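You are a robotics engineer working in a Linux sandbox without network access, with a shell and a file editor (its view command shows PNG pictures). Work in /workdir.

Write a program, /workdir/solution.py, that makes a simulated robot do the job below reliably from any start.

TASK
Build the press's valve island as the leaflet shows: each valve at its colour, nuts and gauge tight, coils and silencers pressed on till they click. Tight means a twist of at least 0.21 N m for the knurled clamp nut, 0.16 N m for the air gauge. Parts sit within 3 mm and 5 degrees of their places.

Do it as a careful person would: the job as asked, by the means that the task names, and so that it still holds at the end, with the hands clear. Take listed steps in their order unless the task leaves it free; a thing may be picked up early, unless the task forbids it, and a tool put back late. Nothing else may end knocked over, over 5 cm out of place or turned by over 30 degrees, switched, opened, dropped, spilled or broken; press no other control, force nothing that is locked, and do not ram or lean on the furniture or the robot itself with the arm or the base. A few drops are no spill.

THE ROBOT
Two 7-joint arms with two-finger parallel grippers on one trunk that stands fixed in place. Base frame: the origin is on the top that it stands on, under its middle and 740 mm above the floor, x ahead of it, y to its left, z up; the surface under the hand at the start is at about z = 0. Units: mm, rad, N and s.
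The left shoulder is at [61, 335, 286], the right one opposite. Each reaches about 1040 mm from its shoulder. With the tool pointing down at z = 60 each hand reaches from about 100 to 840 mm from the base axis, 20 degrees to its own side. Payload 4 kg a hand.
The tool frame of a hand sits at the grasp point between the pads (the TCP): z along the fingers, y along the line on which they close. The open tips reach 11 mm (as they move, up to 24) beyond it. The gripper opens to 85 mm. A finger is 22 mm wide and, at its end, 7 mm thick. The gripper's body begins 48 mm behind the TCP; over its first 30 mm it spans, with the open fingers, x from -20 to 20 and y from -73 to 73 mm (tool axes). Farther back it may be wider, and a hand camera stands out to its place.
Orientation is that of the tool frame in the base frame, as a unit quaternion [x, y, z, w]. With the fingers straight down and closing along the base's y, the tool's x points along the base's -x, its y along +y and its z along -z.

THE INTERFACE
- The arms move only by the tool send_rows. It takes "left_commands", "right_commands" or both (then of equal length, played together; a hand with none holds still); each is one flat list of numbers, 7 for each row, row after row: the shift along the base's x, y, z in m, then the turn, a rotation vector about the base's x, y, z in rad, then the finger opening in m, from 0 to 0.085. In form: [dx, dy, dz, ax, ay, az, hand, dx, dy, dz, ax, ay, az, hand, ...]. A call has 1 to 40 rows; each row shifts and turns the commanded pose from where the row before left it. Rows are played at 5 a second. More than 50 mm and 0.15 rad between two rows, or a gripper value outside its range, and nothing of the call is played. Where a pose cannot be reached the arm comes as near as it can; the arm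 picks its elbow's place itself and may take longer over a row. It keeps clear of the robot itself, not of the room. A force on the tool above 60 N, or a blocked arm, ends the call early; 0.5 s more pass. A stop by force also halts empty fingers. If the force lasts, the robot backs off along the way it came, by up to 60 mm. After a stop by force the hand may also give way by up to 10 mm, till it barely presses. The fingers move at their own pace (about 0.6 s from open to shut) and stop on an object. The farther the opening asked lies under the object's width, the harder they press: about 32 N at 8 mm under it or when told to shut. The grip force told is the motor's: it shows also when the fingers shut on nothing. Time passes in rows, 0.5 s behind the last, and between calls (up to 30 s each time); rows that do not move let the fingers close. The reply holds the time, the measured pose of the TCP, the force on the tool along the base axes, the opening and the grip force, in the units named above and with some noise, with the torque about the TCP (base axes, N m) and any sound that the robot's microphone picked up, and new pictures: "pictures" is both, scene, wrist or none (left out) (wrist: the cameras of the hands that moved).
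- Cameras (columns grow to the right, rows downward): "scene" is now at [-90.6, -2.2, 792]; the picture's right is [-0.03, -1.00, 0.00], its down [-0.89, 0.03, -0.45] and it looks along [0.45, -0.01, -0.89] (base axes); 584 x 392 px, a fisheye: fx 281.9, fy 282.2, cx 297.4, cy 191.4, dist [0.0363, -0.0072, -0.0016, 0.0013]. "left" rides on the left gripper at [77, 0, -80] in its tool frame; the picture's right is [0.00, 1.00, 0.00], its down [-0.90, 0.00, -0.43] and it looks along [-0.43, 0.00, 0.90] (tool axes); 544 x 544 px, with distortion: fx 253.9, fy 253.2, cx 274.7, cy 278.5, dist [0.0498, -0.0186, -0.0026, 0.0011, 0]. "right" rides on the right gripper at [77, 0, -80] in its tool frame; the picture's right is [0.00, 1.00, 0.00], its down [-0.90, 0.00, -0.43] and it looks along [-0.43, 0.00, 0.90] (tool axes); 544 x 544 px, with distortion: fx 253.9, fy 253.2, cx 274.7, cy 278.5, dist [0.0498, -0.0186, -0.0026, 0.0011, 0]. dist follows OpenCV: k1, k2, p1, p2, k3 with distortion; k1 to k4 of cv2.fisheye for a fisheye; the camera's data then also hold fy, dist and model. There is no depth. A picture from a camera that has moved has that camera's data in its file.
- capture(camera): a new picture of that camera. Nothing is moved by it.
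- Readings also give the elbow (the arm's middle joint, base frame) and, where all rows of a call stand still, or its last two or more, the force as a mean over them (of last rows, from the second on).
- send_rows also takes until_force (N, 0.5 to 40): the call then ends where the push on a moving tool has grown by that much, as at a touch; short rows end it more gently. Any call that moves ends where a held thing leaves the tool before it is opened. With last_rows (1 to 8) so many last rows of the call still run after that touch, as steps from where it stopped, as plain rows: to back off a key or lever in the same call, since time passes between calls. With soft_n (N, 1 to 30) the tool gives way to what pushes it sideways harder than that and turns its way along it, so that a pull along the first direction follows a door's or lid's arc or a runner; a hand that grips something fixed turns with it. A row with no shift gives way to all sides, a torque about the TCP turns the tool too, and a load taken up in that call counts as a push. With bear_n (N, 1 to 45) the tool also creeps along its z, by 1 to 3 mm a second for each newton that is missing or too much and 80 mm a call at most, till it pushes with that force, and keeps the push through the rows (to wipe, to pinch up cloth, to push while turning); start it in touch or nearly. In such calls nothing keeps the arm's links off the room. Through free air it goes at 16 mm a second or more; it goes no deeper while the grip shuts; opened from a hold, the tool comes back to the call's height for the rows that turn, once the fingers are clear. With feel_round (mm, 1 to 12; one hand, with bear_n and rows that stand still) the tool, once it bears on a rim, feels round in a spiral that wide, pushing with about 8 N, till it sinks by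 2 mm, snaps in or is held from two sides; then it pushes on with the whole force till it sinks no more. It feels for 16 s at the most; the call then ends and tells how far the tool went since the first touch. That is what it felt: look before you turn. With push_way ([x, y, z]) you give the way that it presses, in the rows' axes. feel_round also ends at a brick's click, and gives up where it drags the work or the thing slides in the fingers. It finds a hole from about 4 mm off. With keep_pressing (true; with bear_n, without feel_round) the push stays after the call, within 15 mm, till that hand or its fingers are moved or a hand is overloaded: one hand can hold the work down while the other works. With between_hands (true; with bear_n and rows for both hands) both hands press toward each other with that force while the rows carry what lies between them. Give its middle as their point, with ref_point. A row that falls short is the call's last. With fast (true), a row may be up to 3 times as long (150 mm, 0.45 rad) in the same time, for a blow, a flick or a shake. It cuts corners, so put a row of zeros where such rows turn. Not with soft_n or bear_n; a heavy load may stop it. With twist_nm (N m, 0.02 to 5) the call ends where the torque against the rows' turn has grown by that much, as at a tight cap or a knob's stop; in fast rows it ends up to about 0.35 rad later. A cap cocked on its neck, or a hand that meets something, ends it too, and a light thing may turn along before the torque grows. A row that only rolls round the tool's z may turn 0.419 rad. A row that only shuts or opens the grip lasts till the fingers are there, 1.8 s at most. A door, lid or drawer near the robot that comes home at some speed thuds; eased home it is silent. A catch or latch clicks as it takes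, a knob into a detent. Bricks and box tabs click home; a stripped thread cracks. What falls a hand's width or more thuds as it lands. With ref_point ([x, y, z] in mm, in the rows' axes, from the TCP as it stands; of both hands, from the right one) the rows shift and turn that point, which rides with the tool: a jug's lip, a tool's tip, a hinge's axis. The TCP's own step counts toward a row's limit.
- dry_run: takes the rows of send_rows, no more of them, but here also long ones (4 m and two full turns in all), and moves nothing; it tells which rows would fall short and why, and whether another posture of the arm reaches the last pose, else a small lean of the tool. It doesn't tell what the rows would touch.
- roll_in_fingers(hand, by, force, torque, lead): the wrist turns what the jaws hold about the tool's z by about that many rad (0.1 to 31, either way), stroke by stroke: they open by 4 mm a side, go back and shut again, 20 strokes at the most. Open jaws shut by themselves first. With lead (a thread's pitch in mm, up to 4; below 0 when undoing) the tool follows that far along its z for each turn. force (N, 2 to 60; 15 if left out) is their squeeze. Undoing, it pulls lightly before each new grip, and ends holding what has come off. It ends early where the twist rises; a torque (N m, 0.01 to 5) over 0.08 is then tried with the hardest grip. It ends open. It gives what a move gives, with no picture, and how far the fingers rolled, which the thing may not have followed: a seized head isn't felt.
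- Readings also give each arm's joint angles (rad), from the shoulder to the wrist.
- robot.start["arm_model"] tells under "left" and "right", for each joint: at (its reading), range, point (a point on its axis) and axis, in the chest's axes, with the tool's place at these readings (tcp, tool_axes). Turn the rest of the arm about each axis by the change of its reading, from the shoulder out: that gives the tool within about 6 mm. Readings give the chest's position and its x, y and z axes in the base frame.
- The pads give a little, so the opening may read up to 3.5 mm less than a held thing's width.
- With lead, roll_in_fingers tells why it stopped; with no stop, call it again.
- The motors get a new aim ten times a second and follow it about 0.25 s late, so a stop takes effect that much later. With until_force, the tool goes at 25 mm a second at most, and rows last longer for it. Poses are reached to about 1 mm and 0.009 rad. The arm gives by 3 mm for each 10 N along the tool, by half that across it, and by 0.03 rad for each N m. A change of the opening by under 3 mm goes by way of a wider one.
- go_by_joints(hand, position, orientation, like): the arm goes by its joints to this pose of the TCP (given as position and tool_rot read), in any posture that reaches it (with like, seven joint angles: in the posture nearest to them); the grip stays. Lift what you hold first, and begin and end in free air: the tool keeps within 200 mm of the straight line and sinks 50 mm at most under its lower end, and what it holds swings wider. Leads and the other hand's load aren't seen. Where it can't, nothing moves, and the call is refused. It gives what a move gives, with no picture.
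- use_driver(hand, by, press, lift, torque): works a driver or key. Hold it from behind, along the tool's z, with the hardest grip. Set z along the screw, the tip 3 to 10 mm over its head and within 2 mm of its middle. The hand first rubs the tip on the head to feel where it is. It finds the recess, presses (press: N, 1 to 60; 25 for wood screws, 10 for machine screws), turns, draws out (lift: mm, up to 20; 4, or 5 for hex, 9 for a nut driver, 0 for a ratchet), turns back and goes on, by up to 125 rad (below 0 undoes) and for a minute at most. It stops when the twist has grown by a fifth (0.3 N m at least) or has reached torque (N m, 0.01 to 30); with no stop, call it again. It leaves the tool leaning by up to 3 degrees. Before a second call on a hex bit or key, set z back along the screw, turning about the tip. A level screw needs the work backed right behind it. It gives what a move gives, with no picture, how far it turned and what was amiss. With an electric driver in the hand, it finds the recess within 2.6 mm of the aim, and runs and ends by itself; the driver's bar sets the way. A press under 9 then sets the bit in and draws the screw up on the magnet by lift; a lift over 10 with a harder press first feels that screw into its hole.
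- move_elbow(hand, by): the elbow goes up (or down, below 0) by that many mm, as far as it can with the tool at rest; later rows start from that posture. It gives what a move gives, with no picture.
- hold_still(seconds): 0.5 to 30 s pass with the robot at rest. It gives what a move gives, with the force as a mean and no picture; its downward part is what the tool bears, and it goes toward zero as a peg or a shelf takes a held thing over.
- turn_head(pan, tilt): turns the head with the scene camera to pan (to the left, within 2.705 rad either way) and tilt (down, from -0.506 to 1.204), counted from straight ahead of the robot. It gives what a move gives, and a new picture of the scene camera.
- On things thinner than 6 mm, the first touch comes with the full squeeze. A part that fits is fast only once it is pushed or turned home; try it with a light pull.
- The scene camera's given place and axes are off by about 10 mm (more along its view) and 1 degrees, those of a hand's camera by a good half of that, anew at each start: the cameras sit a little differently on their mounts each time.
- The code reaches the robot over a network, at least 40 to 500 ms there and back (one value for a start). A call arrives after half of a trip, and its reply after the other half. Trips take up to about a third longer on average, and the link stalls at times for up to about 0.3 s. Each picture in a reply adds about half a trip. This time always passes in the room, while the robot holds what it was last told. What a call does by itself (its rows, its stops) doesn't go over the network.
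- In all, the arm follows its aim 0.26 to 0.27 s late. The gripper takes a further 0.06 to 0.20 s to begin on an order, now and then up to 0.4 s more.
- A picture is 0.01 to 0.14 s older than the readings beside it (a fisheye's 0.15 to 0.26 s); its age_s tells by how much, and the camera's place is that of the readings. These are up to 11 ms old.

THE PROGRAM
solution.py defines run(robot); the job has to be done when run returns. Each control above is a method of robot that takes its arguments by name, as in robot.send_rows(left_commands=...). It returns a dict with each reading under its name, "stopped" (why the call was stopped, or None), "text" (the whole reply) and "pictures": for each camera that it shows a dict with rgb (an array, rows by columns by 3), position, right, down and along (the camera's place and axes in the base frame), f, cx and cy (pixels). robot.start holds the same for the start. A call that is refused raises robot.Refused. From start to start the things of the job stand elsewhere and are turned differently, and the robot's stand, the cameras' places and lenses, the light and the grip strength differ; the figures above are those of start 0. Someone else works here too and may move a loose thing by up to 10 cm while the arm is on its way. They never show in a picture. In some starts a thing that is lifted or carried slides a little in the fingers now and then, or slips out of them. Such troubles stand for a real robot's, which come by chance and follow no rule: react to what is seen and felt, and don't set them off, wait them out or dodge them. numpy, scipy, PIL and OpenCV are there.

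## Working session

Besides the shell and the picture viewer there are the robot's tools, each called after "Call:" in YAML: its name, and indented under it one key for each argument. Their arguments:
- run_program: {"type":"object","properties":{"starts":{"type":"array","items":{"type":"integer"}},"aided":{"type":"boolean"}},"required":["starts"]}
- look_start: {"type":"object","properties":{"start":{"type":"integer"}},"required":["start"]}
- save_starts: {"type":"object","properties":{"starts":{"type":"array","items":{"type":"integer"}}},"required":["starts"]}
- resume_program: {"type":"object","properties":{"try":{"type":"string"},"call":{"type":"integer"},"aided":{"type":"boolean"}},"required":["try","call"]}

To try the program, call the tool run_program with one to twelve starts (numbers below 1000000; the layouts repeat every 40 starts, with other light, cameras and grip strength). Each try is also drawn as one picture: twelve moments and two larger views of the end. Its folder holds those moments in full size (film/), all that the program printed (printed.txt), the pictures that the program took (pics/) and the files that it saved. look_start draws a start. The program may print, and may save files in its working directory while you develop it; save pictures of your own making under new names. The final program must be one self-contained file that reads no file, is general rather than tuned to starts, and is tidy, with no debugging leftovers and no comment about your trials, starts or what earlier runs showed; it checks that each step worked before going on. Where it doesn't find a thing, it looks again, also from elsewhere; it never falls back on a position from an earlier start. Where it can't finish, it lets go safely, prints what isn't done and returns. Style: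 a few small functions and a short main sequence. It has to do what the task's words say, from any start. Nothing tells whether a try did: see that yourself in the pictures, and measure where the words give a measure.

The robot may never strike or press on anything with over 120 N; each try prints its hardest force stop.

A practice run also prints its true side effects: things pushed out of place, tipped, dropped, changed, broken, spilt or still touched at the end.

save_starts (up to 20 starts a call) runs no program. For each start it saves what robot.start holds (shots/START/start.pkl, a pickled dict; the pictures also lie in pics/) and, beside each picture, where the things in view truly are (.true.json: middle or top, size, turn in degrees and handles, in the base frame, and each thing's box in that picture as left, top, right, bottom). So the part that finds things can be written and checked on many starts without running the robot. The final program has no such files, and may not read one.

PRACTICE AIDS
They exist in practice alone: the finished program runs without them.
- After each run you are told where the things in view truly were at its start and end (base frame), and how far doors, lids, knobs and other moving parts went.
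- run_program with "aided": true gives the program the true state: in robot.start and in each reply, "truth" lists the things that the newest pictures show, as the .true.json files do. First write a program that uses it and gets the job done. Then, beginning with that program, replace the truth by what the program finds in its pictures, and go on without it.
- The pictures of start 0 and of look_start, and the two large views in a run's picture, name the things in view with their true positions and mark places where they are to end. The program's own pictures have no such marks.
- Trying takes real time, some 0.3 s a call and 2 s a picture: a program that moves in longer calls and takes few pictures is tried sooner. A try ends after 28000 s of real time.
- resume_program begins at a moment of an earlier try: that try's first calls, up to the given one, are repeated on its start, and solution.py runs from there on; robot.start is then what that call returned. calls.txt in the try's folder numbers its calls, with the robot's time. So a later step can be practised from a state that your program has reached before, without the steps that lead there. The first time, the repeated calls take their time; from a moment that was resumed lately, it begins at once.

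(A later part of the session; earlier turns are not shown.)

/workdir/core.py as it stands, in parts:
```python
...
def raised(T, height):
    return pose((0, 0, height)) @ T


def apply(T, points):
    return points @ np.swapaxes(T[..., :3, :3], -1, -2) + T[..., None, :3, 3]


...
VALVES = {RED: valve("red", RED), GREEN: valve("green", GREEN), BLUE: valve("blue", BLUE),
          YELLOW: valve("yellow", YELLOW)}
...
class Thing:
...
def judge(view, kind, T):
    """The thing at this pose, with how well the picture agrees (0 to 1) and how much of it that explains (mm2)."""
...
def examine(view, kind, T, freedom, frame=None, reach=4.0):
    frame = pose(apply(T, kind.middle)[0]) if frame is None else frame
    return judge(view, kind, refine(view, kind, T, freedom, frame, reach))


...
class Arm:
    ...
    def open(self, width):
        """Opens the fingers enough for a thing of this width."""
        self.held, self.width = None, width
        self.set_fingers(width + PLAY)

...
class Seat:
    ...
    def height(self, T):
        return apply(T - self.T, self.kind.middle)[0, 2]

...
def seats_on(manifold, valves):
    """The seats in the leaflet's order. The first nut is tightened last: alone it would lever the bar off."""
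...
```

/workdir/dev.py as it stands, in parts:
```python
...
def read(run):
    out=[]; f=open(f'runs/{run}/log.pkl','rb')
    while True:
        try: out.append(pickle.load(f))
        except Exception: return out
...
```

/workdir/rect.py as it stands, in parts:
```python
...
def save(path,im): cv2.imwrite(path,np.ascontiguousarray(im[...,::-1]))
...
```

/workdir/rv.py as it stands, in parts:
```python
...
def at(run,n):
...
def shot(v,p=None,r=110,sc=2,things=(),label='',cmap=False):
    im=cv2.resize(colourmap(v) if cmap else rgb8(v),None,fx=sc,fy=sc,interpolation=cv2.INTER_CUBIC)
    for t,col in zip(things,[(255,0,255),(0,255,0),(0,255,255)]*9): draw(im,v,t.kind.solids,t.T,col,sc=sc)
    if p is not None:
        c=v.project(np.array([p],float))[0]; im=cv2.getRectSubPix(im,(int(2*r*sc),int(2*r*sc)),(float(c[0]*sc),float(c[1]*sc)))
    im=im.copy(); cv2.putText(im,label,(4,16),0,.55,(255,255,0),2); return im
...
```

```bash
cd /workdir; cat src/f_arm.py src/g_bench.py
```

```text
# ---------------------------------------------------------------- the arms

UPPER_ARM, FOREARM, HAND = 421.0, 314.0, 309.0
MAST = np.array([-25.0, 0])
CRUISE = 125.0


class Arm:
    def __init__(self, robot, name):
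        self.robot, self.name, self.side = robot, name, 1 if name == "left" else -1
        self.shoulder, self.mirror = np.array([60, 330 * self.side, 286.0]), np.resize([self.side, 1], 7)
        self.parking = pose((176, 650 * self.side, 340), (0, 0, self.side * 2.8)) @ DOWN
        self.mount, self.opening, self.width, self.held = np.zeros(6), 85.0, 75.0, None
        self.note(robot.start)
        self.goal = self.T

    def note(self, reply):
        self.gap, self.stopped = reply[self.name + "_finger_gap"], reply["stopped"] or ""
        self.T = pose(reply[self.name + "_position"], Rotation.from_quat(reply[self.name + "_tool_rot"]).as_rotvec())
        self.clicked = bool(re.search("heard.*(snap|click)", reply["text"]))
        self.angles = self.mirror * reply[self.name + "_joint angles"]

    def call(self, control, **arguments):
        try:
            reply = getattr(self.robot, control)(**arguments)
        except self.robot.Refused as refusal:
            raise Blocked(f"the robot refused: {refusal}") from None
        self.note(reply)
        if self.held and self.gap < self.width - 5:
            self.held = None
            raise Lost("it slipped out of the fingers", self.T[:3, 3])
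        return reply

    def send(self, steps, **options):
        rows = np.c_[np.array(steps) * [1e-3, 1e-3, 1e-3, 1, 1, 1], np.full(len(steps), self.opening / 1000)]
        return self.call("send_rows", **{self.name + "_commands": rows.ravel().tolist()}, **options)

    def stay(self, rows=2, **options):
        return self.send(np.zeros((rows, 6)), **options)

    def set_fingers(self, opening):
        if opening != self.opening:
            self.opening = opening
            self.stay(3)

    def open(self, width):
        """Opens the fingers enough for a thing of this width."""
        self.held, self.width = None, width
        self.set_fingers(width + PLAY)

    def grip(self, thing):
        """Closes the fingers on a thing, whose pose is given in the tool's frame."""
        self.set_fingers(max(self.width - 10, 0))
        if abs(self.gap - self.width) > 3.5:
            raise Blocked("the fingers did not close on it")
        self.held = thing

    def rise(self):
        if not self.held:
            self.open(self.width)
        goal = hovering(self.T, self.skin())
        if goal[2, 3] > self.T[2, 3] + 5 and self.shift(goal):
            raise Blocked("the hand is held back")

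    def let_go(self):
        self.open(self.width)
        if lean(self.T) > 0.1:
            self.shift(self.T @ pose((0, 0, -15)), 8)
        self.rise()

    def lift_elbow(self):
        """Brings the elbow back up where it has swung aside: from there the hand would dip on its next way."""
        if abs(self.angles[2]) > 0.6:
            self.call("move_elbow", hand=self.name, by=300)

    def screw(self, axis, lead, torque, depth, spare=0.0):
        """Screws what is between the fingers down by depth (up, if negative), and on by up to spare mm.

        Ends early where it takes the torque, and tells whether it did."""
        self.held, top, sense, gone = None, self.T[2, 3], np.sign(depth + spare), 0.0
        while (angle := (abs(depth + spare) - gone) / lead * 2 * pi) > 1:
            reply = self.call("roll_in_fingers", hand=self.name, by=float(sense * min(angle, 10)), force=15,
                              torque=torque if sense > 0 else 3 * torque, lead=float(sense * lead))
            self.opening, rolled = self.gap, abs(reply["fingers rolled"])
            gone += rolled * lead / (2 * pi)
            if self.stopped or rolled < 0.5:
                return "torque asked for" in self.stopped
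            self.lift_elbow()
            yaw = np.arctan2(-self.T[0, 1], self.T[1, 1])
            self.settle(pose((*axis, top - sense * min(gone, abs(depth))), (0, 0, yaw)) @ DOWN, 1.2, until_force=5)
        return False

    def unwind(self):
        """Lifts the hand off and turns the wrist back from the end of its range."""
        self.rise()
        self.shift(self.T @ turned("z", -self.angles[6] / 2))

    def tug(self):
        """Pulls lightly on the held thing. Tells whether it is fast."""
        start = self.T
        fast = self.shift(raised(start, 4), 0.5, until_force=4)
        self.shift(start, 1.0)
        return fast

    def look(self):
        picture = self.stay(pictures="wrist")["pictures"][self.name]
        return View(picture, self.T, self.gap, self.mount)

    def shift(self, goal, stride=30.0, **options):
        """Moves in a straight line, so many mm a row. Tells whether a touch ended the move."""
        way = step(self.T, goal)
        rows = int(max(norm(way[:3]) / stride, norm(way[3:]) / 0.12)) + 1
        for done in range(0, rows, 40):
            self.send([way / rows] * min(40, rows - done), **options)
            if "force" in self.stopped or "blocked" in self.stopped:
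                return True
        return False

    def settle(self, goal, within=0.7, **options):
        """Moves till the readings agree with the goal."""
        for attempt in range(5):
            miss = norm(step(self.T, goal) * (1, 1, 0.7, 100, 100, 100))
            if miss < within * (1 + attempt / 4):
                return
            if self.shift(goal, **options):
                raise Blocked("the hand met something")
        if miss > within + 3:
            raise Blocked("the hand does not get there")

    def joints(self, T):
        """Joint angles for these poses with the elbow up (signs of the left arm)."""
        wrist = T[..., :3, 3] - HAND * T[..., :3, 2] - self.shoulder
        span = np.clip(norm(wrist, axis=-1), 120, UPPER_ARM + FOREARM - 0.1)
        bearing = np.arctan2(wrist[..., 1], wrist[..., 0])
        lift = (np.arctan2(norm(wrist[..., :2], axis=-1), wrist[..., 2])
                - np.arccos((UPPER_ARM ** 2 + span ** 2 - FOREARM ** 2) / (2 * UPPER_ARM * span)))
        elbow = np.arccos((span ** 2 - UPPER_ARM ** 2 - FOREARM ** 2) / (2 * UPPER_ARM * FOREARM))
        R = turned("y", -lift - elbow) @ turned("z", -bearing) @ T
        way = np.where(R[..., 0, 2] < 0, -1, 1)
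        return np.stack([-bearing, lift, 0 * lift, elbow, np.arctan2(way * R[..., 1, 2], way * R[..., 0, 2]),
                         way * np.arccos(R[..., 2, 2].clip(-1, 1)),
                         np.arctan2(-way * R[..., 2, 1], way * R[..., 2, 0])], -1)

    def tool(self, q):
        """The poses that these joint angles give."""
        return (pose(self.shoulder) @ turned("z", -q[..., 0]) @ turned("y", q[..., 1]) @ pose((0, 0, UPPER_ARM))
                @ turned("y", q[..., 3]) @ pose((0, 0, FOREARM)) @ turned("z", q[..., 4]) @ turned("y", q[..., 5])
                @ turned("z", q[..., 6] + pi) @ pose((0, 0, HAND)))

    def strain(self, low, high):
        """How hard it is to work between these lower and upper poses; infinite where out of reach."""
        both = np.stack([low, high])
        q, wrist = self.joints(both), (both[..., :3, 3] - HAND * both[..., :3, 2] - self.shoulder)[..., :2]
        mast = MAST - self.shoulder[:2]
        passing = norm(wrist * np.clip(wrist @ mast / (wrist ** 2).sum(-1), 0, 1)[..., None] - mast, axis=-1)
        beside_mast = np.minimum(50 - both[..., 0, 3], 210 - self.side * both[..., 1, 3]).clip(0)
        room = np.stack([(2.5 - q[..., 3]) / 0.15, (q[..., 3] - 0.2) / 0.55, (1.99 - abs(q[..., 5])) / 0.2,
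                         (2.95 - abs(q[..., 6])) / 0.4, (passing - 80) / 40, (2.6 - abs(q[..., 0])) / 0.3,
                         (1.7 - self.side * q[..., 0]) / 0.1, (100 - beside_mast) / 20,
                         (0.9 - abs(q - q[::-1]).max(-1)) / 0.3]).min(1)
        costs = ((1 - room.clip(0, 1)) ** 2).sum(0) + beside_mast[0] / 8 + 0.3 * abs(q[0, ..., 4])
        return np.where(room.min(0) > 0, costs, np.inf)

    def effort(self, T):
        """How far the joints have to turn to reach these poses."""
        return abs(self.joints(T) - self.joints(self.T)).max(-1)

    def swing(self, start, q, halvings=2):
        """Goes from the first joint angles to the second, in shorter steps where the robot finds no way."""
        T, like = self.tool(q), self.mirror * q
        try:
            self.call("go_by_joints", hand=self.name, position=T[:3, 3].tolist(), like=like.tolist(),
                      orientation=Rotation.from_matrix(T[:3, :3]).as_quat().tolist())
        except Blocked:
            if not halvings:
                raise
            self.swing(start, (start + q) / 2, halvings - 1)
            self.swing((start + q) / 2, q, halvings - 1)
        if norm(self.T[:3, 3] - T[:3, 3]) > 15:
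            raise Blocked("the arm stopped on its way")

    def skin(self):
        """Points on the fingers and what they hold, and points on the rest of the hand."""
        fingers, body = hand_skin(self.width)
        if self.held:
            fingers = np.r_[fingers, *(apply(self.held.T, solid.skin(6)) for solid in self.held.kind.solids)]
        return fingers, body


def lifted(T, skin, height):
    """These poses, raised where needed till the hand's lowest point is at this height."""
    lowest = (np.float32(T[..., 2, :3]) @ np.float32(np.concatenate(skin).T)).min(-1) + T[..., 2, 3]
    return pose(np.multiply.outer(np.maximum(height - lowest, 0), (0, 0, 1))) @ T


def hovering(T, skin):
    """These poses, raised till they pass over all that stands on the manifold."""
    return lifted(T, skin, CRUISE)


def lean(T):
    return np.arccos(np.clip(-T[..., 2, 2], -1, 1))


def awkwardness(T):
    return np.where(lean(T) < radians(61), lean(T) + 1.5 * lean(T) ** 2, np.inf)


# ---------------------------------------------------------------- what is on the bench, and moving about over it

class Relief:
    """Height maps of the things (1 mm a cell), widened by growing margins."""
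    CORNER, SIZE = np.array([-400, -950]), (1400, 1900)

    def __init__(self, things):
        heights, self.maps = np.zeros(self.SIZE, np.int16), []
        pieces = [apply(thing.T, solid.corners) for thing in things for solid in thing.kind.solids]
        for corners in sorted(pieces, key=lambda corners: max(corners[:, 2])):
            cells = cv2.convexHull(np.int32(corners[:, :2] - self.CORNER)[:, ::-1].copy())
            cv2.fillConvexPoly(heights, cells, round(max(corners[:, 2])))
        for margin in range(1, 23):
            heights = cv2.dilate(heights, cv2.getStructuringElement(margin % 2, (3, 3)))
            if margin in (2, 6, 12, 22):
                self.maps.append(heights)

    def cells(self, points):
        return np.ravel_multi_index(tuple(np.int32(points[..., k] - self.CORNER[k]) for k in (0, 1)), self.SIZE, "clip")

    def crowding(self, T, skin):
        """How near the hand comes to things on its way down to these poses; infinite where it would touch."""
        cost = np.zeros(len(T))
        for points, maps in zip(skin, (self.maps, self.maps[1:])):
            points = apply(np.float32(T), np.float32(points))
            cells, under = self.cells(points), points[..., 2] - 1.4
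            for heights, price in zip(maps, (np.inf, 0.8, 0.3)):
                cost = np.maximum(cost, np.where((heights.take(cells) > under).any(-1), price, 0))
        return cost

    def room(self, points):
        """The distance from these points to the nearest thing."""
        return cv2.distanceTransform(np.uint8(self.maps[0] == 0), cv2.DIST_L2, 3).take(self.cells(points))


STANCES = (pose(turn=grid(*[radians([-30, -15, 0, 15, 30])] * 2, (0,))) @ YAWS @ DOWN).reshape(-1, 4, 4)
DETOURS = [np.array([turn, elbow, 0, elbow, wrist, wrist, 0])
           for turn in (0, 0.25) for elbow, wrist in ((0, 0), (0.3, 0.3), (0.6, 0.6), (1.25, 0), (1, 1))]


class Bench:
    def __init__(self, robot):
        self.robot, self.arms = robot, [Arm(robot, "left"), Arm(robot, "right")]
        self.arm, self.manifold, self.leaflet, self.rack = self.arms[0], None, None, None
        self.loose, self.fitted, self.shunned = [], [], []
        self.lost, self.missing, self.trouble, self.searches = None, [], None, 0

    @contextmanager
    def trying(self):
        """Notes what goes wrong in a step, so that the next try can do better."""
        try:
            yield
        except Failed as why:
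            self.trouble = why
            if isinstance(why, Blocked):
                self.shunned.append((self.arm, self.arm.goal))
            if isinstance(why, Lost):
                self.lost = why.near

    @property
    def fixtures(self):
        leaflet = pose(self.manifold[:3, 3]) @ self.leaflet
        return [Thing(MANIFOLD, self.manifold), Thing(LEAFLET, leaflet), Thing(ROBOT, np.eye(4)), *self.fitted]

    def over_manifold(self, point, margin=0):
        return (abs(apply(inv(self.manifold), point)[0, :2]) < MANIFOLD.solids[0].high[2, :2] + margin).all()

    def known(self, kind):
        return [thing for thing in self.loose if thing.kind is kind]

    def relief(self, without=None):
        things = [Thing(FLANGE, self.manifold), Thing(WALL, self.manifold), *self.fixtures, *self.loose, self.rack]
        return Relief([thing for thing in things if thing and thing is not without])

    def failures(self, arm, T):
        """How much this arm has failed at these poses; the same place with the hand turned otherwise counts less."""
        misses = [T - bad for by, bad in self.shunned if by is arm]
        return sum((norm(miss[..., :2, 3], axis=-1) < 30) * (0.4 + (norm(miss[..., :3, :3], axis=(-1, -2)) < 0.5))
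                   for miss in misses)

    def rate(self, T, skin, relief):
        """For each arm, the cost of working at each of these poses; infinite where it cannot."""
        costs, fit = np.full((2, *T.shape[:-2]), np.inf), awkwardness(T) < np.inf
        crowding = relief.crowding(T[fit], skin)
        fit[fit] = crowding < np.inf
        low, high = T[fit], hovering(T[fit], skin)
        for arm, cost in zip(self.arms, costs if len(low) else ()):
            cost[fit] = (crowding[crowding < np.inf] + arm.strain(low, high) + awkwardness(low)
                         + 0.08 * arm.effort(high) + 0.3 * (arm is not self.arm) + 5 * self.failures(arm, low))
        return costs

    def easiest(self, T, skin, relief, arms, extra=0):
        """The one of these arms and the one of these poses that cost least."""
        costs = (self.rate(T, skin, relief) + extra)[[self.arms.index(arm) for arm in arms]]
        if costs.min() == np.inf:
            raise Failed("no hand can get there")
        arm, best = np.unravel_index(costs.argmin(), costs.shape)
        return arms[arm], T[best]

    def use(self, arm):
        if arm is not self.arm:
            self.travel(self.arm.parking)
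            self.arm = arm

    def route(self, start, end):
        """Legs between these joint angles that keep the hand clear, with the arm folded in or turned ahead."""
        arm, relief, options = self.arm, self.relief(), []
        skin, tucked = arm.skin(), np.r_[0, arm.joints(arm.parking)[1:]]
        for first, last in sorted(product(DETOURS, repeat=2), key=np.sum):
            stops = [start, start + first * (tucked - start), end + last * (tucked - end), end]
            legs = [(a, b) for a, b in pairwise(stops) if abs(a - b).max() > 0.01]
            path = raised(arm.tool(np.concatenate([np.linspace(*leg, 40) for leg in legs])), -8)
            crowding = relief.crowding(path, skin)
            options.append((crowding[1:][crowding[1:] > crowding[:-1]].max(initial=0), legs))
            if options[-1][0] <= np.clip(crowding[-1], 0.3, 0.8):
                break
        risk, legs = min(options, key=lambda option: option[0])
        if risk == np.inf:
            raise Blocked("there is no clear way")
        return legs

    def travel(self, goal):
        """Takes the hand through free air to the goal."""
        arm = self.arm
        arm.goal = goal
        start, end = arm.joints(np.array([arm.T, goal]))
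        if abs(end - start).max() < 0.2:
            arm.settle(goal, 1.5)
            return
        arm.lift_elbow()
        for a, b in self.route(start, end):
            for leg in pairwise(np.linspace(a, b, int(abs(a - b)[0] / 1.2) + 2)):
                arm.swing(*leg)

    def aim_camera(self, target, distance, ray=(-0.12, 0), side=None, arm=None):
        """Brings a camera to see the target along this ray (tool axes), if possible from this side of the hand."""
        T, skin = STANCES.copy(), hand_skin(75)
        T[:, :3, 3] = target - T[:, :3, :3] @ (CAMERA + distance * np.array([*ray, 1]))
        extra = 0 if side is None else -2 * T[:, :2, 0] @ side
        arm, T = self.easiest(hovering(T, skin), skin, self.relief(), [arm] if arm else self.arms, extra)
        self.use(arm)
        arm.open(75)
        self.travel(T)

    def look(self):
        return read_colours(self.arm.look(), self.manifold, self.fixtures)

    def top_of(self, view, base):
        """The plan of the top of the manifold or the rack, as far as no part is fitted there."""
        face = base.kind.solids[0].high
        mask = silhouette(view, [Solid(face, face + (0, 0, 16))], base.T, 0) & ~view.hidden
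        for thing in self.fitted:
            mask &= ~silhouette(view, thing.kind.solids, thing.T, 2)
        return Plan(view, mask, face[0, 2])

    def sunk(self, thing):
        """Whether the thing would reach into a fitted part or down into the rack."""
        in_holes = self.rack and self.rack.contains(thing.middle) and thing.foot < 13
        return in_holes or any(map(thing.overlaps, self.fitted))

    def credible(self, thing):
        """Among the manifold's and the rack's holes and shadows, only a clear sight of a missing part counts."""
        if any(base and base.contains(thing.middle * (1, 1, 0)) for base in (Thing(FLANGE, self.manifold), self.rack)):
            return thing.kind in self.missing and thing.quality > 0.65 and not self.sunk(thing)
        return True

    def follow_rack(self, view):
        """Finds the rack, or corrects its pose."""
        if self.rack is None:
            racks = [rack for rack in Plan(view, view.free).things([RACK]) if rack.quality > 0.7 and rack.shown > 0.9]
            self.rack = racks[0] if racks else None
        if self.rack:
            rack = examine(view, RACK, self.rack.T, ON_TABLE / 3)
            self.rack = rack if rack.shown > 0.6 and rack.quality > 0.7 else self.rack

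    def follow_loose(self, view, plans):
        """Of the things known so far, those that these plans show again, and those that they may be missing."""
        seen, unseen = [], []
        for old in self.loose:
            new = replace(examine(view, old.kind, old.T, ON_TABLE), certain=old.certain)
            under = min(plans, key=lambda plan: abs(plan.z + 4 - old.foot))
            if not under.shows(new) and min(new.quality, new.shown) < 0.8:
                unseen.append(old)
            elif new.quality > 0.55 and not self.sunk(new):
                seen.append(new)
            elif old.quality > 0.4 and new.gain > -200:
                old.quality /= 2
                unseen.append(old)
        return seen, unseen

    def observe(self):
        """Takes a picture and brings the list of loose things up to date. Returns those that it shows."""
        view = self.look()
        self.follow_rack(view)
        table, racked = Plan(view, view.free), []
        tops = {self.top_of(view, base): base for base in (Thing(MANIFOLD, self.manifold), self.rack) if base}
        table.erase(Thing(SHADE, self.manifold), BLACK)
        if self.rack:
            table.erase(self.rack)
            racked = [part for part in in_rack(view, self.rack) if table.shows(part)]
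        seen, unseen = self.follow_loose(view, [table, *tops])
        for thing in seen + racked:
            if thing in racked or thing.certain or norm((thing.middle - self.arm.T[:3, 3])[:2]) > 60:
                table.erase(thing)
        on_top = [thing for top in tops for thing in top.things(self.missing) if tops[top].contains(thing.middle)]
        seen += filter(self.credible, table.things(PARTS) + on_top)
        racked = [part for part in racked if not any(map(part.overlaps, (t for t in seen if t.merit > 2 * part.merit)))]
        self.loose = []
        for thing in racked + sorted(seen + unseen, key=lambda thing: -thing.merit):
            if not any(map(thing.overlaps, self.loose)):
                self.loose.append(thing)
        return [thing for thing in self.loose if thing not in unseen]
```

```bash
cd /workdir; cat > t65.py <<'E'
import glob,re,collections,numpy as np
d=collections.defaultdict(list)
for f in sorted(glob.glob('runs/02[6-9]_*/log.txt')+glob.glob('runs/03*_*/log.txt')):
    L=open(f).read().split('\n'); k=None
    for i,l in enumerate(L):
        if l.startswith('FIT'): k=(int(l.split()[1]),l.split()[2]); 
        if l.startswith('   #'): n=l.split()[0]
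        if l.startswith(' onseat'):
            ok=not L[i+1].startswith('TROUBLE')
            z=None if 'None' in l else float(l.split(',')[-1].strip(' ]'))
            d[k[1]].append((z,ok,f.split('/')[1],k[0],n))
for k,v in d.items():
    z=np.array([a[0] for a in v if a[1]])
    print(k,len(z),np.percentile(z,[0,1,5,25,50,75,95,99,100]).round(1))
    bad=[a for a in v if not a[1]]
    if k not in('clamp','air'): print('   bad',bad); print('  ext',sorted([a for a in v if a[1]])[:4],sorted([a for a in v if a[1]])[-3:])
    else: print('   bad',sorted(collections.Counter(None if a[0] is None else round(a[0]) for a in bad).items(),key=str))
E
python3 t65.py; grep -n "#50[0-4]" runs/032_start123/log.txt | cut -c1-200; cat t38.py
```

```text
air 59 [-1.4 -1.3 -1.1 -0.4 -0.1  0.6  1.3  1.7  1.9]
   bad [(2, 3), (3, 9), (4, 4)]
throttle 236 [-1.9 -1.7 -1.4 -0.5  0.1  0.7  1.5  1.9  2. ]
   bad []
  ext [(-1.9, True, '029_start99', 1, '#89'), (-1.9, True, '031_start109', 1, '#88'), (-1.7, True, '028_start83', 4, '#142'), (-1.7, True, '029_start130', 2, '#103')] [(1.9, True, '029_start80', 2, '#120'), (2.0, True, '026_start54', 4, '#169'), (2.0, True, '028_start91', 2, '#132')]
blue 59 [-1.6 -1.5 -1.3 -0.8 -0.2  0.3  0.9  1.2  1.4]
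   bad []
  ext [(-1.6, True, '028_start93', 5, '#218'), (-1.5, True, '026_start50', 5, '#180'), (-1.5, True, '028_start97', 5, '#216'), (-1.3, True, '031_start126', 5, '#175')] [(1.0, True, '031_start102', 5, '#175'), (1.1, True, '029_start99', 5, '#180'), (1.4, True, '032_start114', 5, '#225')]
red 59 [-1.6 -1.4 -1.2 -0.5  0.2  0.7  1.5  1.7  1.7]
   bad []
  ext [(-1.6, True, '028_start80', 6, '#278'), (-1.3, True, '026_start45', 6, '#173'), (-1.2, True, '029_start99', 6, '#197'), (-1.2, True, '031_start102', 6, '#190')] [(1.6, True, '032_start151', 6, '#271'), (1.7, True, '026_start62', 6, '#218'), (1.7, True, '029_start129', 6, '#232')]
green 59 [-1.8 -1.8 -1.3 -0.5 -0.1  0.7  1.5  1.7  1.8]
   bad [(None, False, '026_start61', 7, '#273'), (None, False, '026_start62', 7, '#237')]
  ext [(-1.8, True, '026_start64', 7, '#247'), (-1.8, True, '029_start108', 7, '#259'), (-1.3, True, '028_start83', 7, '#202'), (-1.3, True, '029_start103', 7, '#241')] [(1.6, True, '031_start101', 7, '#239'), (1.7, True, '031_start58', 7, '#247'), (1.8, True, '032_start154', 7, '#266')]
yellow 59 [-1.7 -1.6 -1.2 -0.3  0.1  0.6  1.2  1.8  2. ]
   bad []
  ext [(-1.7, True, '032_start113', 8, '#230'), (-1.6, True, '028_start87', 8, '#218'), (-1.2, True, '028_start80', 8, '#316'), (-1.2, True, '029_start99', 8, '#239')] [(1.3, True, '031_start111', 8, '#265'), (1.6, True, '031_start102', 8, '#228'), (2.0, True, '029_start105', 8, '#245')]
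clamp 236 [-2.1 -1.8 -1.3 -0.6 -0.1  0.7  1.5  1.9  2.2]
   bad [(0, 15), (1, 5), (2, 1), (3, 2), (7, 17), (8, 1)]
coil 234 [-1.6 -1.5 -1.2 -0.5 -0.1  0.4  1.2  1.5  2. ]
   bad [(None, False, '026_start55', 15, '#403'), (None, False, '028_start80', 12, '#413'), (-3.3, False, '032_start123', 15, '#503')]
  ext [(-1.6, True, '026_start61', 14, '#483'), (-1.6, True, '029_start106', 13, '#413'), (-1.5, True, '026_start64', 14, '#402'), (-1.5, True, '028_start83', 12, '#324')] [(1.5, True, '031_start84', 15, '#376'), (1.9, True, '032_start114', 12, '#387'), (2.0, True, '029_start100', 15, '#358')]
silencer 114 [-2.2 -1.9 -1.7 -1.1 -0.5 -0.1  0.7  3.   3.5]
   bad [(None, False, '029_start130', 16, '#444')]
  ext [(-2.2, True, '026_start61', 16, '#525'), (-1.9, True, '026_start49', 17, '#506'), (-1.8, True, '026_start55', 17, '#492'), (-1.8, True, '026_start64', 17, '#496')] [(1.4, True, '031_start101', 17, '#451'), (3.2, True, '028_start92', 17, '#461'), (3.5, True, '028_start92', 16, '#447')]
687:   #500 1726s l open.set_fingers n3  (290.8 -57.9 115.4 y-135 t-15) F[1, -1, 0] g31.6 
688:   #501 1727s l let_go.shift n2  (294.4 -55.5 129.4 y-135 t-15) F[0, 1, 0] g31.6 
689:   #502 1728s l rise.shift n1  (293.9 -54.5 150.9 y-135 t-15) F[0, -1, 1] g31.6 
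690:   #503 1729s l look.look n2  (293.7 -55.0 150.2 y-135 t-15) F[0, 1, 0] g31.6  PIC
712:   #504 1733s l travel.swing n0  (463.3 358.3 247.9 y-79 t-9) F[0, 0, 0] g31.6 q[-0.2, 0.3, 0.0, 1.7, -0.2, 1.1, 1.7] 
from rv import *
run=sys.argv[1]; ims=[]
for n in map(int,sys.argv[3:]):
    b,v=at(run,n); p=np.array(eval(sys.argv[2]),float)
    b.observe()
    near=[t for t in b.loose if np.linalg.norm(t.middle-p)<110]
    print(n,[(t.kind.name,t.middle.round().tolist(),round(float(np.degrees(t.kind.tilt(t.T)))),round(t.quality,2)) for t in near], b.manifold[:3,3].round())
    ims.append(shot(v,p,r=130,sc=2,things=near,label=str(n)))
save('pics/m.png',mont(ims,3))
```

```bash
cd /workdir; cat src/e_see.py; grep -n "COIL" -A8 src/d_models.py | head -60
```

```text
# ---------------------------------------------------------------- recognising things

BENCH = ((-370, -670), (488, 670))
GRAIN = 1.75


def paint(canvas, solids, T, view, project=None):
    """Fills each solid's outline with its number, the far ones first."""
    eye = (inv(T) @ view.T)[2, 3]
    for number, solid in sorted(enumerate(solids, 1), key=lambda s: -abs(s[1].middle[2] - eye)):
        pixels = (project or view.project)(apply(T, solid.corners))
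        cv2.fillConvexPoly(canvas, cv2.convexHull(np.int32(16 * np.clip(pixels, -3e4, 3e4))), number, shift=4)
    return canvas


def silhouette(view, solids, T, margin):
    canvas = paint(np.zeros(view.grey.shape, np.uint8), solids, T, view)
    return cv2.dilate(canvas, np.ones((2 * margin + 1,) * 2)) > 0


def on_bench(manifold, points, margin=0):
    local = apply(inv(manifold), points)[..., :2]
    return ((local > np.add(BENCH[0], margin)) & (local < np.subtract(BENCH[1], margin))).all(-1)


def bare_table(view, free):
    """The colour that the empty table would have at each pixel."""
    small, free = view.rgb[2::4, 2::4].clip(1), free[2::4, 2::4]
    table = np.median(small[free] if free.sum() > 200 else small, axis=0 if free.sum() > 200 else (0, 1)) + 0 * small
    for sigma in (14, 9, 6):
        ratio = np.log(small / table)
        alike = np.float32(free & (abs(ratio.mean(2)) < 0.22) & (np.ptp(ratio, axis=2) < 0.12))[..., None]
        sums = cv2.GaussianBlur(np.dstack([small * alike, alike]), (0, 0), sigma)
        table = (sums[..., :3] + 0.02 * table) / (sums[..., 3:] + 0.02)
    return cv2.resize(table, view.grey.shape[::-1])


def filled(image, radius):
    """The image without its dark spots up to this radius; dark strips stay."""
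    lines = [cv2.line(np.zeros((2 * radius + 1,) * 2, np.uint8), np.int32(radius - end), np.int32(radius + end), 1)
             for end in np.round(radius * turned("z", np.arange(8) * pi / 8)[:, :2, 0])]
    return np.min([cv2.morphologyEx(image, cv2.MORPH_CLOSE, line) for line in lines], axis=0).clip(0.05)


def read_colours(view, manifold, fixtures):
    """Adds to a view how much each pixel looks like each colour (-1 to 1), judged against the table's grey."""
    pixels = grid(*map(np.arange, view.grey.shape))[..., ::-1]
    view.hidden = np.zeros(view.grey.shape, bool)
    if view.hand is not None:
        view.hidden = silhouette(view, finger_solids(view.gap), view.hand, 2)
    view.free = on_bench(manifold, view.ground(pixels)) & ~view.hidden
    for thing in fixtures:
        below = [solid for solid in thing.kind.solids if solid.middle[2] < view.T[2, 3] + 50]
        view.free &= ~silhouette(view, below, thing.T, 2)
    view.tone = view.rgb / bare_table(view, view.free)
    r, g, b = np.moveaxis(cv2.GaussianBlur(view.tone, (0, 0), 0.6), 2, 0)

    def excess(more, less):
        return (more - less) / (more + less + 0.25)

    hues = np.dstack([np.minimum(excess(g, b) - 0.15, excess(r, b) - 0.2), excess(r, 1.4 * np.maximum(g, b)) - 0.1,
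                      excess(g, np.maximum(r, b)) - 0.13, excess(b, np.maximum(r, g)) - 0.13]) / 0.08
    hues[..., RED] = np.minimum(hues[..., RED], -hues[..., YELLOW])
    plain, level = -hues.max(2), (r + g + b) / 3
    greys = np.dstack([(0.68 - level) / 0.14, (level - 1.17) / 0.17, (level - 1.03).clip(-0.05) / 0.25, 0 * level])
    greys = np.minimum(greys, plain[..., None])
    glaring = np.minimum((0.92 * g - b) / (0.08 * g + 1e-3), (250 - view.rgb[..., 2]) / 15).clip(0)
    yellow = np.where(view.rgb[..., :2].min(2) > 245, np.maximum(hues[..., YELLOW], glaring), hues[..., YELLOW])
    holes = (0.82 - level / filled(level, int(7 * view.K[0, 0] / max(view.T[2, 3], 110)))) / 0.12
    hues[..., YELLOW] = np.minimum(yellow, -holes)
    dark = greys[..., [0, 3]].max(2)
    view.colours = np.dstack([hues, greys[..., :3], holes, greys[..., [3, 2]], dark, 0 * level]).clip(-1, 1)
    view.colours[view.hidden] = 0
    return view


def in_shade(view):
    """For looking at what is right under the hand, where white is no brighter than the table."""
    plain = -view.colours[..., :BLACK].max(2, keepdims=True) / 2
    view.colours[..., [WHITE, PALE]] = np.maximum(view.colours[..., [WHITE, PALE]], plain)
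    return view


def outline(view, kind, T):
    """Points on the edges that the thing would show, their outward directions, and the colours in and outside."""
    labels = paint(np.zeros(view.grey.shape, np.uint8), kind.solids, T, view)
    found = []
    for number, solid in enumerate(kind.solids, 1):
        corners = view.project(apply(T, solid.corners))
        ring = cv2.convexHull(np.float32(corners), returnPoints=False)[:, 0]
        ring = np.r_[ring, ring[0]]
        sides = np.diff(corners[ring], axis=0)
        run = np.r_[0, np.cumsum(norm(sides, axis=1))]
        at = np.arange(0.5, run[-1], max(2, run[-1] / 200))
        points = np.stack([np.interp(at, run, c) for c in solid.corners[ring].T], 1)
        normals = sides[np.searchsorted(run, at) - 1] @ [[0, -1], [1, 0]]
        found.append(np.c_[points, normals / norm(normals, axis=1, keepdims=True), np.full(len(at), number)])
    found = np.concatenate(found)
    pixels = view.project(apply(T, found[:, :3]))
    framed = ((pixels > 4) & (pixels < np.subtract(labels.shape[::-1], 5))).all(1)
    found, pixels = found[framed], pixels[framed]
    inner, outer = (tuple(np.int32(np.round(pixels + d * found[:, 3:5])).T[::-1]) for d in (-0.7, 1.8))
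    colours = kind.colours[np.c_[labels[inner], labels[outer]]]
    telling = (labels[inner] == found[:, 5]) & (colours[:, 0] != colours[:, 1])
    keep = telling & ~view.hidden[outer] & ~view.hidden[inner]
    return found[keep, :3], found[keep, 3:5], colours[keep], keep.sum() / max(telling.sum() + (~framed).sum(), 1)


def edge_strength(view, pixels, normals, colours, offsets):
    """Along each normal, how clearly an edge between the two colours lies at each offset (0 to 1)."""
    def across(image, half):
        return (lookup(image, pixels[:, None] + normals[:, None] * (offsets[:, None] + half))
                - lookup(image, pixels[:, None] + normals[:, None] * (offsets[:, None] - half)))

    slope = norm(across(view.tone, 0.7), axis=2)
    peak = cv2.dilate(slope, np.ones((1, 7))) + 1e-6
    change = np.take_along_axis(across(view.colours, 1.6), colours[:, None], 2)
    fitting = (change[..., 1] - change[..., 0]).clip(0, 1)
    return (slope / peak) ** 4 * peak ** 2 / (peak ** 2 + 0.15 ** 2) * (0.3 + 0.7 * fitting)


def refine(view, kind, start, freedom, frame, reach):
    """Moves a pose till the thing's edges lie on the picture's.

    freedom: how far it may be off (mm, rad), along and about the frame's axes."""
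    if kind.folds == 24:
        freedom = freedom * np.r_[1, 1, 1, 1 - (start[:3, 2] @ frame[:3, :3]) ** 2]
    offsets = np.arange(-reach - 2, reach + 2.1, 0.5)
    x = np.zeros(6)

    def moved(x):
        return frame @ pose(x[..., :3] * freedom[:3], x[..., 3:] * freedom[3:]) @ inv(frame) @ start

    for spread in np.geomspace(0.7 * reach, 0.9, 4):
        points, normals, colours, _ = outline(view, kind, moved(x))
        if len(points) < 8:
            break
        pixels = view.project(apply(moved(x), points))
        slopes = ((view.project(apply(moved(x + 0.01 * np.eye(6)), points)) - pixels) * normals).sum(2).T / 0.01
        strength, change = edge_strength(view, pixels, normals, colours, offsets) ** 2, np.zeros(6)
        for _ in range(6):
            pull = strength * np.exp(-0.5 * ((offsets - (slopes @ change)[:, None]) / spread) ** 2)
            total = pull.sum(1) + 1e-9
            weighted = slopes.T * total / (total + 0.3) / spread ** 2
            change = np.linalg.solve(weighted @ slopes + np.eye(6), weighted @ (pull @ offsets / total) - x)
        x += change
    return moved(x)


def judge(view, kind, T):
    """The thing at this pose, with how well the picture agrees (0 to 1) and how much of it that explains (mm2)."""
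    points, normals, colours, shown = outline(view, kind, T)
    coloured = (colours.min(1) < GREY) & (colours[:, 0] != SHINY)
    if coloured.sum() < 8:
        return Thing(kind, T, 0.0, shown=0.0)
    edges = edge_strength(view, view.project(apply(T, points)), normals, colours, np.arange(-2.5, 2.6, 0.5))
    edges = np.minimum(edges[:, 3:8].max(1) / 0.35, 1)
    labels = paint(np.zeros(view.grey.shape, np.uint8), kind.solids, T, view)
    rows, columns = np.nonzero((labels > 0) & ~view.hidden)
    expected = kind.colours[labels[rows, columns]]
    agree = view.colours[rows, columns, expected]
    mm = norm(apply(T, kind.middle)[0] - view.T[:3, 3]) / view.K[0, 0]
    gain = agree.sum() * mm ** 2 + 8 * mm * (2 * edges - 1).sum()
    quality = edges[coloured].mean() * np.clip(0.5 + agree.sum() / max((expected < GREY).sum(), 1), 0, 1)
    return Thing(kind, T, quality, gain, shown)


def examine(view, kind, T, freedom, frame=None, reach=4.0):
    frame = pose(apply(T, kind.middle)[0]) if frame is None else frame
    return judge(view, kind, refine(view, kind, T, freedom, frame, reach))


ON_TABLE, PROPPED = np.array([[6, 6, 0, 0, 0, 0.3], [6, 6, 0.5, 0.4, 0.4, 0.3]])


class Plan:
    """A view's colours laid out on a level plane, as if seen from above."""

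    def __init__(self, view, mask, z=0.0):
        self.view, self.mask, self.z, self.reach = view, mask, z, 1.05 * view.T[2, 3]
        self.corner = view.T[:2, 3] - self.reach
        points = level_grid(*(c + np.arange(0, 2 * self.reach, GRAIN) for c in self.corner), z)
        self.colours = view.sample(view.colours, points) * self.covers(points)[..., None]

    def covers(self, points):
        pixels = self.view.project(points)
        framed = ((pixels > 1) & (pixels < np.subtract(self.mask.shape[::-1], 2))).all(-1)
        near = norm(points[..., :2] - self.view.T[:2, 3], axis=-1) < self.reach
        return framed & near & (lookup(np.uint8(self.mask), pixels) > 0)

    def shows(self, thing):
        return thing.shown > 0.7 and self.covers(thing.middle[None, None]).all()

    def project(self, points):
        eye = self.view.T[:3, 3]
        flat = eye + (points - eye) * (eye[2] - self.z) / np.maximum(eye[2] - points[:, 2:], 20)
        return (flat[:, :2] - self.corner)[:, ::-1] / GRAIN

    def patches(self, colours):
        """Colour, middle and length of each patch of these colours, the largest first."""
        found = []
        for colour in colours:
            mask = np.uint8(cv2.GaussianBlur(self.colours[..., colour], (0, 0), 1.0) > 0.25)
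            _, _, stats, middles = cv2.connectedComponentsWithStats(mask)
            for (*_, width, height, area), middle in zip(stats[1:], middles[1:]):
                if 50 < area * GRAIN ** 2 < 14000:
                    found.append((area, colour, self.corner + middle[::-1] * GRAIN, GRAIN * np.hypot(width, height)))
        return [patch[1:] for patch in sorted(found, key=lambda patch: -patch[0])]

    def slide(self, kind, T, reach):
        """Score and pose of the thing where, shifted by up to reach, it covers its colours best."""
        pixels = self.project(apply(T, kind.corners))
        low, margin = np.int32(pixels.min(0)), int(reach / GRAIN)
        size = np.minimum(np.int32(pixels.max(0)) + 2 - low, 250)
        shape = paint(np.zeros(size[::-1], np.uint8), kind.solids, T, self.view, lambda p: self.project(p) - low)
        shift = np.float32([[1, 0, margin - low[0]], [0, 1, margin - low[1]]])
        used = np.unique(kind.colours)[:-1]
        window = cv2.warpAffine(self.colours, shift, size + 2 * margin, flags=cv2.INTER_NEAREST)[..., used]
        scores = cv2.matchTemplate(window, np.float32(kind.colours[shape][..., None] == used), cv2.TM_CCORR)
        best = np.unravel_index(scores.argmax(), scores.shape)
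        return scores.max(), pose((*(np.array(best) - margin) * GRAIN, 0)) @ T

    def explain(self, kinds, at, length):
        """The thing that best explains the patch at this place."""
        guesses = []
        for kind in kinds:
            for rest in kind.rests():
                T = pose((*at, self.z)) @ rest
                T[:2, 3] += at - self.corner - self.project(apply(T, kind.middle))[0, ::-1] * GRAIN
                score, T = self.slide(kind, T, min(12 + abs(length / 2 - kind.radius), 70))
                guesses.append((score * (1.3 if kind.tilt(T) < 0.3 else 1), T, kind))
        tried = []
        for score, T, kind in sorted(guesses, key=lambda guess: -guess[0]):
            if score <= 0 or len(tried) == 9:
                break
            alike = [other for k, other in tried if k is kind]
            if len(alike) < 6 and all(kind.apart(other, T)[1] > radians(50) for other in alike):
                tried.append((kind, T))
        best = Thing.best(examine(self.view, kind, T, ON_TABLE) for kind, T in tried)
        if best and 0.4 < best.quality < 0.8:
            tilted = [(kind, examine(self.view, kind, T, PROPPED, reach=10).T) for kind, T in tried]
            leaning = Thing.best(examine(self.view, kind, kind.rested(T, self.z), PROPPED, reach=6)
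                                 for kind, T in tilted)
            return leaning if leaning.quality > 0.8 and leaning.merit > 1.4 * best.merit else best
        return best

    def erase(self, thing, colours=slice(None)):
        shape = paint(np.zeros(self.colours.shape[:2], np.uint8), thing.kind.solids, thing.T, self.view, self.project)
        taken = cv2.dilate(shape, np.ones((5, 5))) > 0
        self.colours[taken, colours] = np.minimum(self.colours[taken, colours], 0)

    def things(self, kinds):
        """All things of these kinds that the plan shows."""
        found, tried, colours = [], [], {c for kind in kinds for c in kind.colours if c < PALE}
        while True:
            patches = [(colour, at, length) for colour, at, length in self.patches(colours)
                       if not any(colour == c and norm(at - p) < 5 for c, p in tried)]
            if not patches or len(tried) > 60:
                return found
            colour, at, length = patches[0]
            tried.append((colour, at))
            thing = self.explain([k for k in kinds if colour in k.colours and length > 0.4 * k.radius], at, length)
            if thing and thing.quality > 0.55 and thing.gain > 0:
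                found += [thing] if self.shows(thing) else []
                self.erase(thing)


def in_rack(view, rack):
    """The parts that stand in the rack's holes."""
    around, options = level_grid(np.arange(-14, 15), np.arange(-14, 15), 0), []
    for T in rack.T @ RACK.twins:
        score, parts = 0, []
        for kind, foot in RACK_HOLES:
            patch = view.sample(view.grey, apply(T, around + (*foot[:2], 18)))
            empty = best_match(patch, norm(around[2:-2, 2:-2], axis=-1).clip(3.5, 5.5))[0]
            part = examine(view, kind, T @ pose(foot), ON_TABLE / 8)
            score += 1 if empty > 0.8 else part.quality
            if empty <= 0.8 and part.quality > (0.65 if kind is GAUGE else 0.35):
                parts.append(part)
        options.append((score, parts))
    return max(options, key=lambda option: option[0])[1]
175:COIL = round_part("coil", [rod(22, 0, 24, BLACK), rod(10.6, 24.1, 32, SHINY), *spots(8.6, 32.1, [0], BLACK)],
176-                  Hold("y", 16, 22), Hold("z", 16, 32))
177-SILENCER = round_part("silencer", [rod(7, 0, 13.5, BLACK), rod(15.5, 13.5, 19.5, BLACK), rod(15.5, 19.5, 46, PALE),
178-                                   rod(14, 47, 47, WHITE)], Hold("y", 33, 16), Hold("z", 23.5, 47))
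179-GAUGE = round_part("air gauge", [rod(8, 0, 8, YELLOW), rod(15, 8, 15.9, YELLOW), rod(38, 16, 16, DARK),
180-                                 rod(39, 16, 35, BLACK), rod(36.4, 36.1, 36.1, WHITE)],
181-                   Hold("y", 27, 40, 6), Hold("z", 18, 36), tilts=(0, 45, 90, 180))
182:PARTS = [PLATE, *VALVES.values(), BAR, NUT, COIL, SILENCER, GAUGE]
183-
184-RACK = Kind("rack", [box(37, 180, 0, 17.9), box(37, 180, 18, 18, WHITE)], folds=2, stride=5)
185-RACK_HOLES = [(SILENCER, (0, 65, 4)), (SILENCER, (0, 15, 4)), (GAUGE, (0, -50, 10))]
186-LEAFLET = Kind("leaflet and the room behind it",
187-               [box(332 - 0.51 * z, 444, z, z + 15, at=(154 + 0.255 * z, 0)) for z in range(0, 270, 15)])
188-WALL = Kind("back rail and wall", [box(20, 1400, 0, 66, at=(502, 0)), box(200, 3000, 0, 900, at=(615, 0))])
189-ROBOT = Kind("robot", [rod(104, 0, 150), *(box(90, 64, z, z + 50, at=(-25, 0)) for z in range(0, 800, 50)),
190-                       *(rod(96, z, z + 50, at=(60, y)) for y in (-330, 330) for z in range(0, 700, 50))])
```

```bash
cd /workdir; cat > t66.py <<'E'
from rv import *
run,n,k=sys.argv[1],int(sys.argv[2]),int(sys.argv[3])
b,v=at(run,n)
seat=S.seats_on(b.manifold,[S.VALVES[c] for c in (S.BLUE,S.RED,S.GREEN,S.YELLOW)])[k]
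ts=[S.examine(v,seat.kind,S.raised(seat.T,z),S.ON_SEAT) for z in np.arange(0,seat.entry+3,4)]
for t in ts: print(round(seat.height(t.T),1),round(t.quality,2),round(t.shown,2),round(t.gain))
for z in range(-6,8): t=S.judge(v,seat.kind,S.raised(seat.T,z)); print(z,round(t.quality,2),end='; ')
p=S.apply(seat.T,seat.kind.middle)[0]
save('pics/m.png',mont([shot(v,p,70,4),shot(v,p,70,4,[S.Thing(seat.kind,seat.T),max(ts,key=lambda t:t.quality)])],2))
E
python3 t66.py 032_start123 503 16
```

```text
-3.3 0.85 1.0 655
-3.1 0.84 1.0 655
-3.0 0.84 1.0 664
-2.9 0.84 1.0 655
-2.9 0.84 1.0 655
19.1 0.24 1.0 -59
-6 0.76; -5 0.8; -4 0.83; -3 0.83; -2 0.84; -1 0.79; 0 0.71; 1 0.68; 2 0.67; 3 0.62; 4 0.56; 5 0.53; 6 0.49; 7 0.44; 
```

View /workdir/pics/m.png

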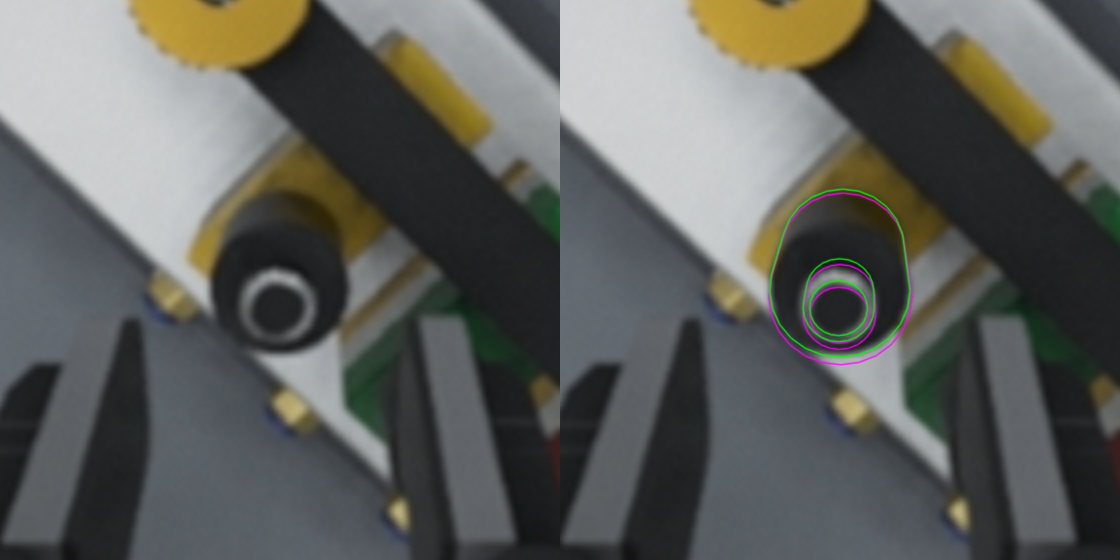

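```bash
cd /workdir; sh lg.sh 032_start122 17 70 220; sed -n 1,110p src/d_models.py | grep -n "class Hold" -A45
```

```text
FIT 17 silencer call 502 t 1794
 plan silencer (333.0 -186.4 7.7 y22 t90) q0.77 left w 16 (378.4 -168.0 28.3 y-158 t-45)
 seen silencer 354,-176 t89 q0.98
 plan silencer (332.1 -182.6 7.7 y16 t90) q0.98 left w 16 (379.2 -169.3 28.3 y-164 t-45)
   #511 1824s l settle.shift n25 until=5 (379.6 -169.8 110.8 y-164 t-45) F[0, 0, 0] g26.7 TOUCH
TROUBLE Blocked the hand met something
   #512 1825s l rise.shift n2  (379.5 -169.0 151.1 y-164 t-45) F[1, 0, 0] g26.7 
 plan silencer (332.1 -182.6 7.7 y16 t90) q0.98 right w 16 (379.2 -169.3 28.3 y16 t-45)
 seen silencer 355,-176 t89 q0.94
 plan silencer (332.4 -182.8 7.7 y15 t90) q0.94 right w 16 (379.6 -169.9 28.3 y15 t-45)
   #521 1856s r settle.shift n25 until=5 (379.1 -170.6 122.2 y16 t-44) F[0, -1, -1] g25.4 TOUCH
TROUBLE Blocked the hand met something
   #522 1857s r rise.shift n1  (379.7 -170.0 151.2 y15 t-45) F[0, 0, 0] g25.4 
 plan silencer (332.4 -182.8 7.7 y15 t90) q0.94 left w 16 (379.6 -169.9 28.3 y15 t-45)
 seen silencer 354,-176 t89 q0.96; silencer 495,-28 t89 q0.59
 plan silencer (503.3 -6.5 7.7 y-110 t90) q0.59 left w 16 (486.8 -52.6 28.3 y-110 t-45)
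 seen 
 plan silencer (503.3 -6.5 7.7 y-110 t90) q0.29 left w 16 (486.8 -52.6 28.3 y-110 t-45)
 seen silencer 535,65 t89 q0.58
 plan silencer (332.1 -182.6 7.7 y16 t90) q0.96 left w 16 (379.2 -169.3 28.3 y16 t-45)
 seen silencer 354,-176 t89 q0.94
 plan silencer (332.1 -182.5 7.7 y15 t90) q0.94 left w 16 (379.2 -169.5 28.3 y15 t-45)
   #537 1931s l settle.shift n25 until=5 (379.2 -170.0 94.8 y16 t-44) F[0, 0, 0] g26.0 TOUCH
TROUBLE Blocked the hand met something
   #538 1932s l rise.shift n2  (379.4 -168.8 150.7 y16 t-45) F[1, 0, 0] g26.0 
 plan silencer (332.1 -182.5 7.7 y15 t90) q0.94 right w 16 (379.2 -169.5 28.3 y15 t-45)
 seen silencer 355,-176 t89 q0.94
 plan silencer (332.4 -182.7 7.7 y15 t90) q0.94 right w 16 (379.6 -169.7 28.3 y15 t-45)
   #548 1970s r settle.shift n25 until=5 (378.7 -169.4 86.9 y16 t-44) F[0, 0, 1] g25.7 TOUCH
TROUBLE Blocked the hand met something
   #549 1971s r rise.shift n3  (380.2 -169.6 150.4 y16 t-45) F[1, 0, 1] g25.7 
 plan silencer (332.4 -182.7 7.7 y15 t90) q0.94 left w 16 (379.6 -169.7 28.3 y-165 t-45)
 seen silencer 354,-176 t89 q0.98
 plan silencer (332.2 -182.8 7.7 y16 t90) q0.98 left w 16 (379.3 -169.5 28.3 y-164 t-45)
   #558 2007s l settle.shift n25 until=5 (380.2 -169.3 29.2 y-164 t-45) F[0, 0, 0] g25.9 ['the left forearm leant on something, up to 4 N']
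 exam (332.4 -182.9 7.7 y16 t90) q0.66 moved [0.1, -0.0, 0.0]
   #562 2014s l rise.shift n5  (379.8 -169.6 153.0 y-164 t-45) F[0, 1, -1] g15.4 
 held (249.7 -157.7 124.8 y-180 t0) q0.87 in hand [3.8, -0.0, 32.7]
   #568 2036s l push_home.shift n14 until=4 (270.4 -158.0 85.8 y0 t-45) F[0, 1, 0] g15.4 TOUCH['heard: snap']
   #571 2039s l rise.shift n2  (280.9 -157.1 150.5 y0 t-45) F[1, 0, 0] g26.5 
 onseat [0.0, 0.0, -1.0]
77:class Hold:
78-    """A way to pinch a thing: along which of its axes, at what height and over what width.
79-
80-    The fingertips go at most deepest beyond a point that lies short of the thing's axis, and so far along its x."""
81-    axis: str
82-    height: float
83-    width: float
84-    deepest: float = 12
85-    short: float = 0
86-    along: float = 0
87-
88-    def __post_init__(self):
89-        closing = {"x": turned("z", pi / 2), "y": np.eye(4), "z": turned("x", pi / 2)}[self.axis]
90-        pads = [(0, depth) for depth in (12, 9, 6, 4, 3) if depth <= self.deepest] + [(-6, 5), (6, 5)]
91-        aside, depth, face, lean, flip = np.array([(*pad, *angles) for pad in pads for angles in product(
92-            np.arange(4) * pi / 2, radians(np.arange(-60, 61, 15)), (0, pi))]).T
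93-        tips = np.c_[aside - 11 * np.sin(lean), 0 * aside, 11 * abs(np.sin(lean)) - depth + self.short]
94-        self.grasps = (pose((self.along, 0, self.height)) @ closing @ turned("y", face) @ pose(tips)
95-                       @ turned("y", lean) @ DOWN @ turned("z", flip) @ pose((0, 0, -fingertip(self.width))))
96-        self.costs = 4 / depth + (abs(aside) + self.along) / 6 + abs(lean) / 2
97-        self.straight = (aside == 0) & (face == 0) & (abs(lean) < 0.01)
98-
99-
100-@dataclass(eq=False)
101-class Kind:
102-    """A sort of thing. Its frame: z up from its foot.
103-
104-    tilts: how it can rest (degrees about x and y); toppling: tilts from which it falls onto its foot; folds: how
105-    often it looks the same in a full turn; even: it is the same upside down."""
106-    name: str
107-    solids: list
108-    tilts: tuple = ((0, 0),)
109-    folds: int = 1
110-    holds: tuple = ()
```

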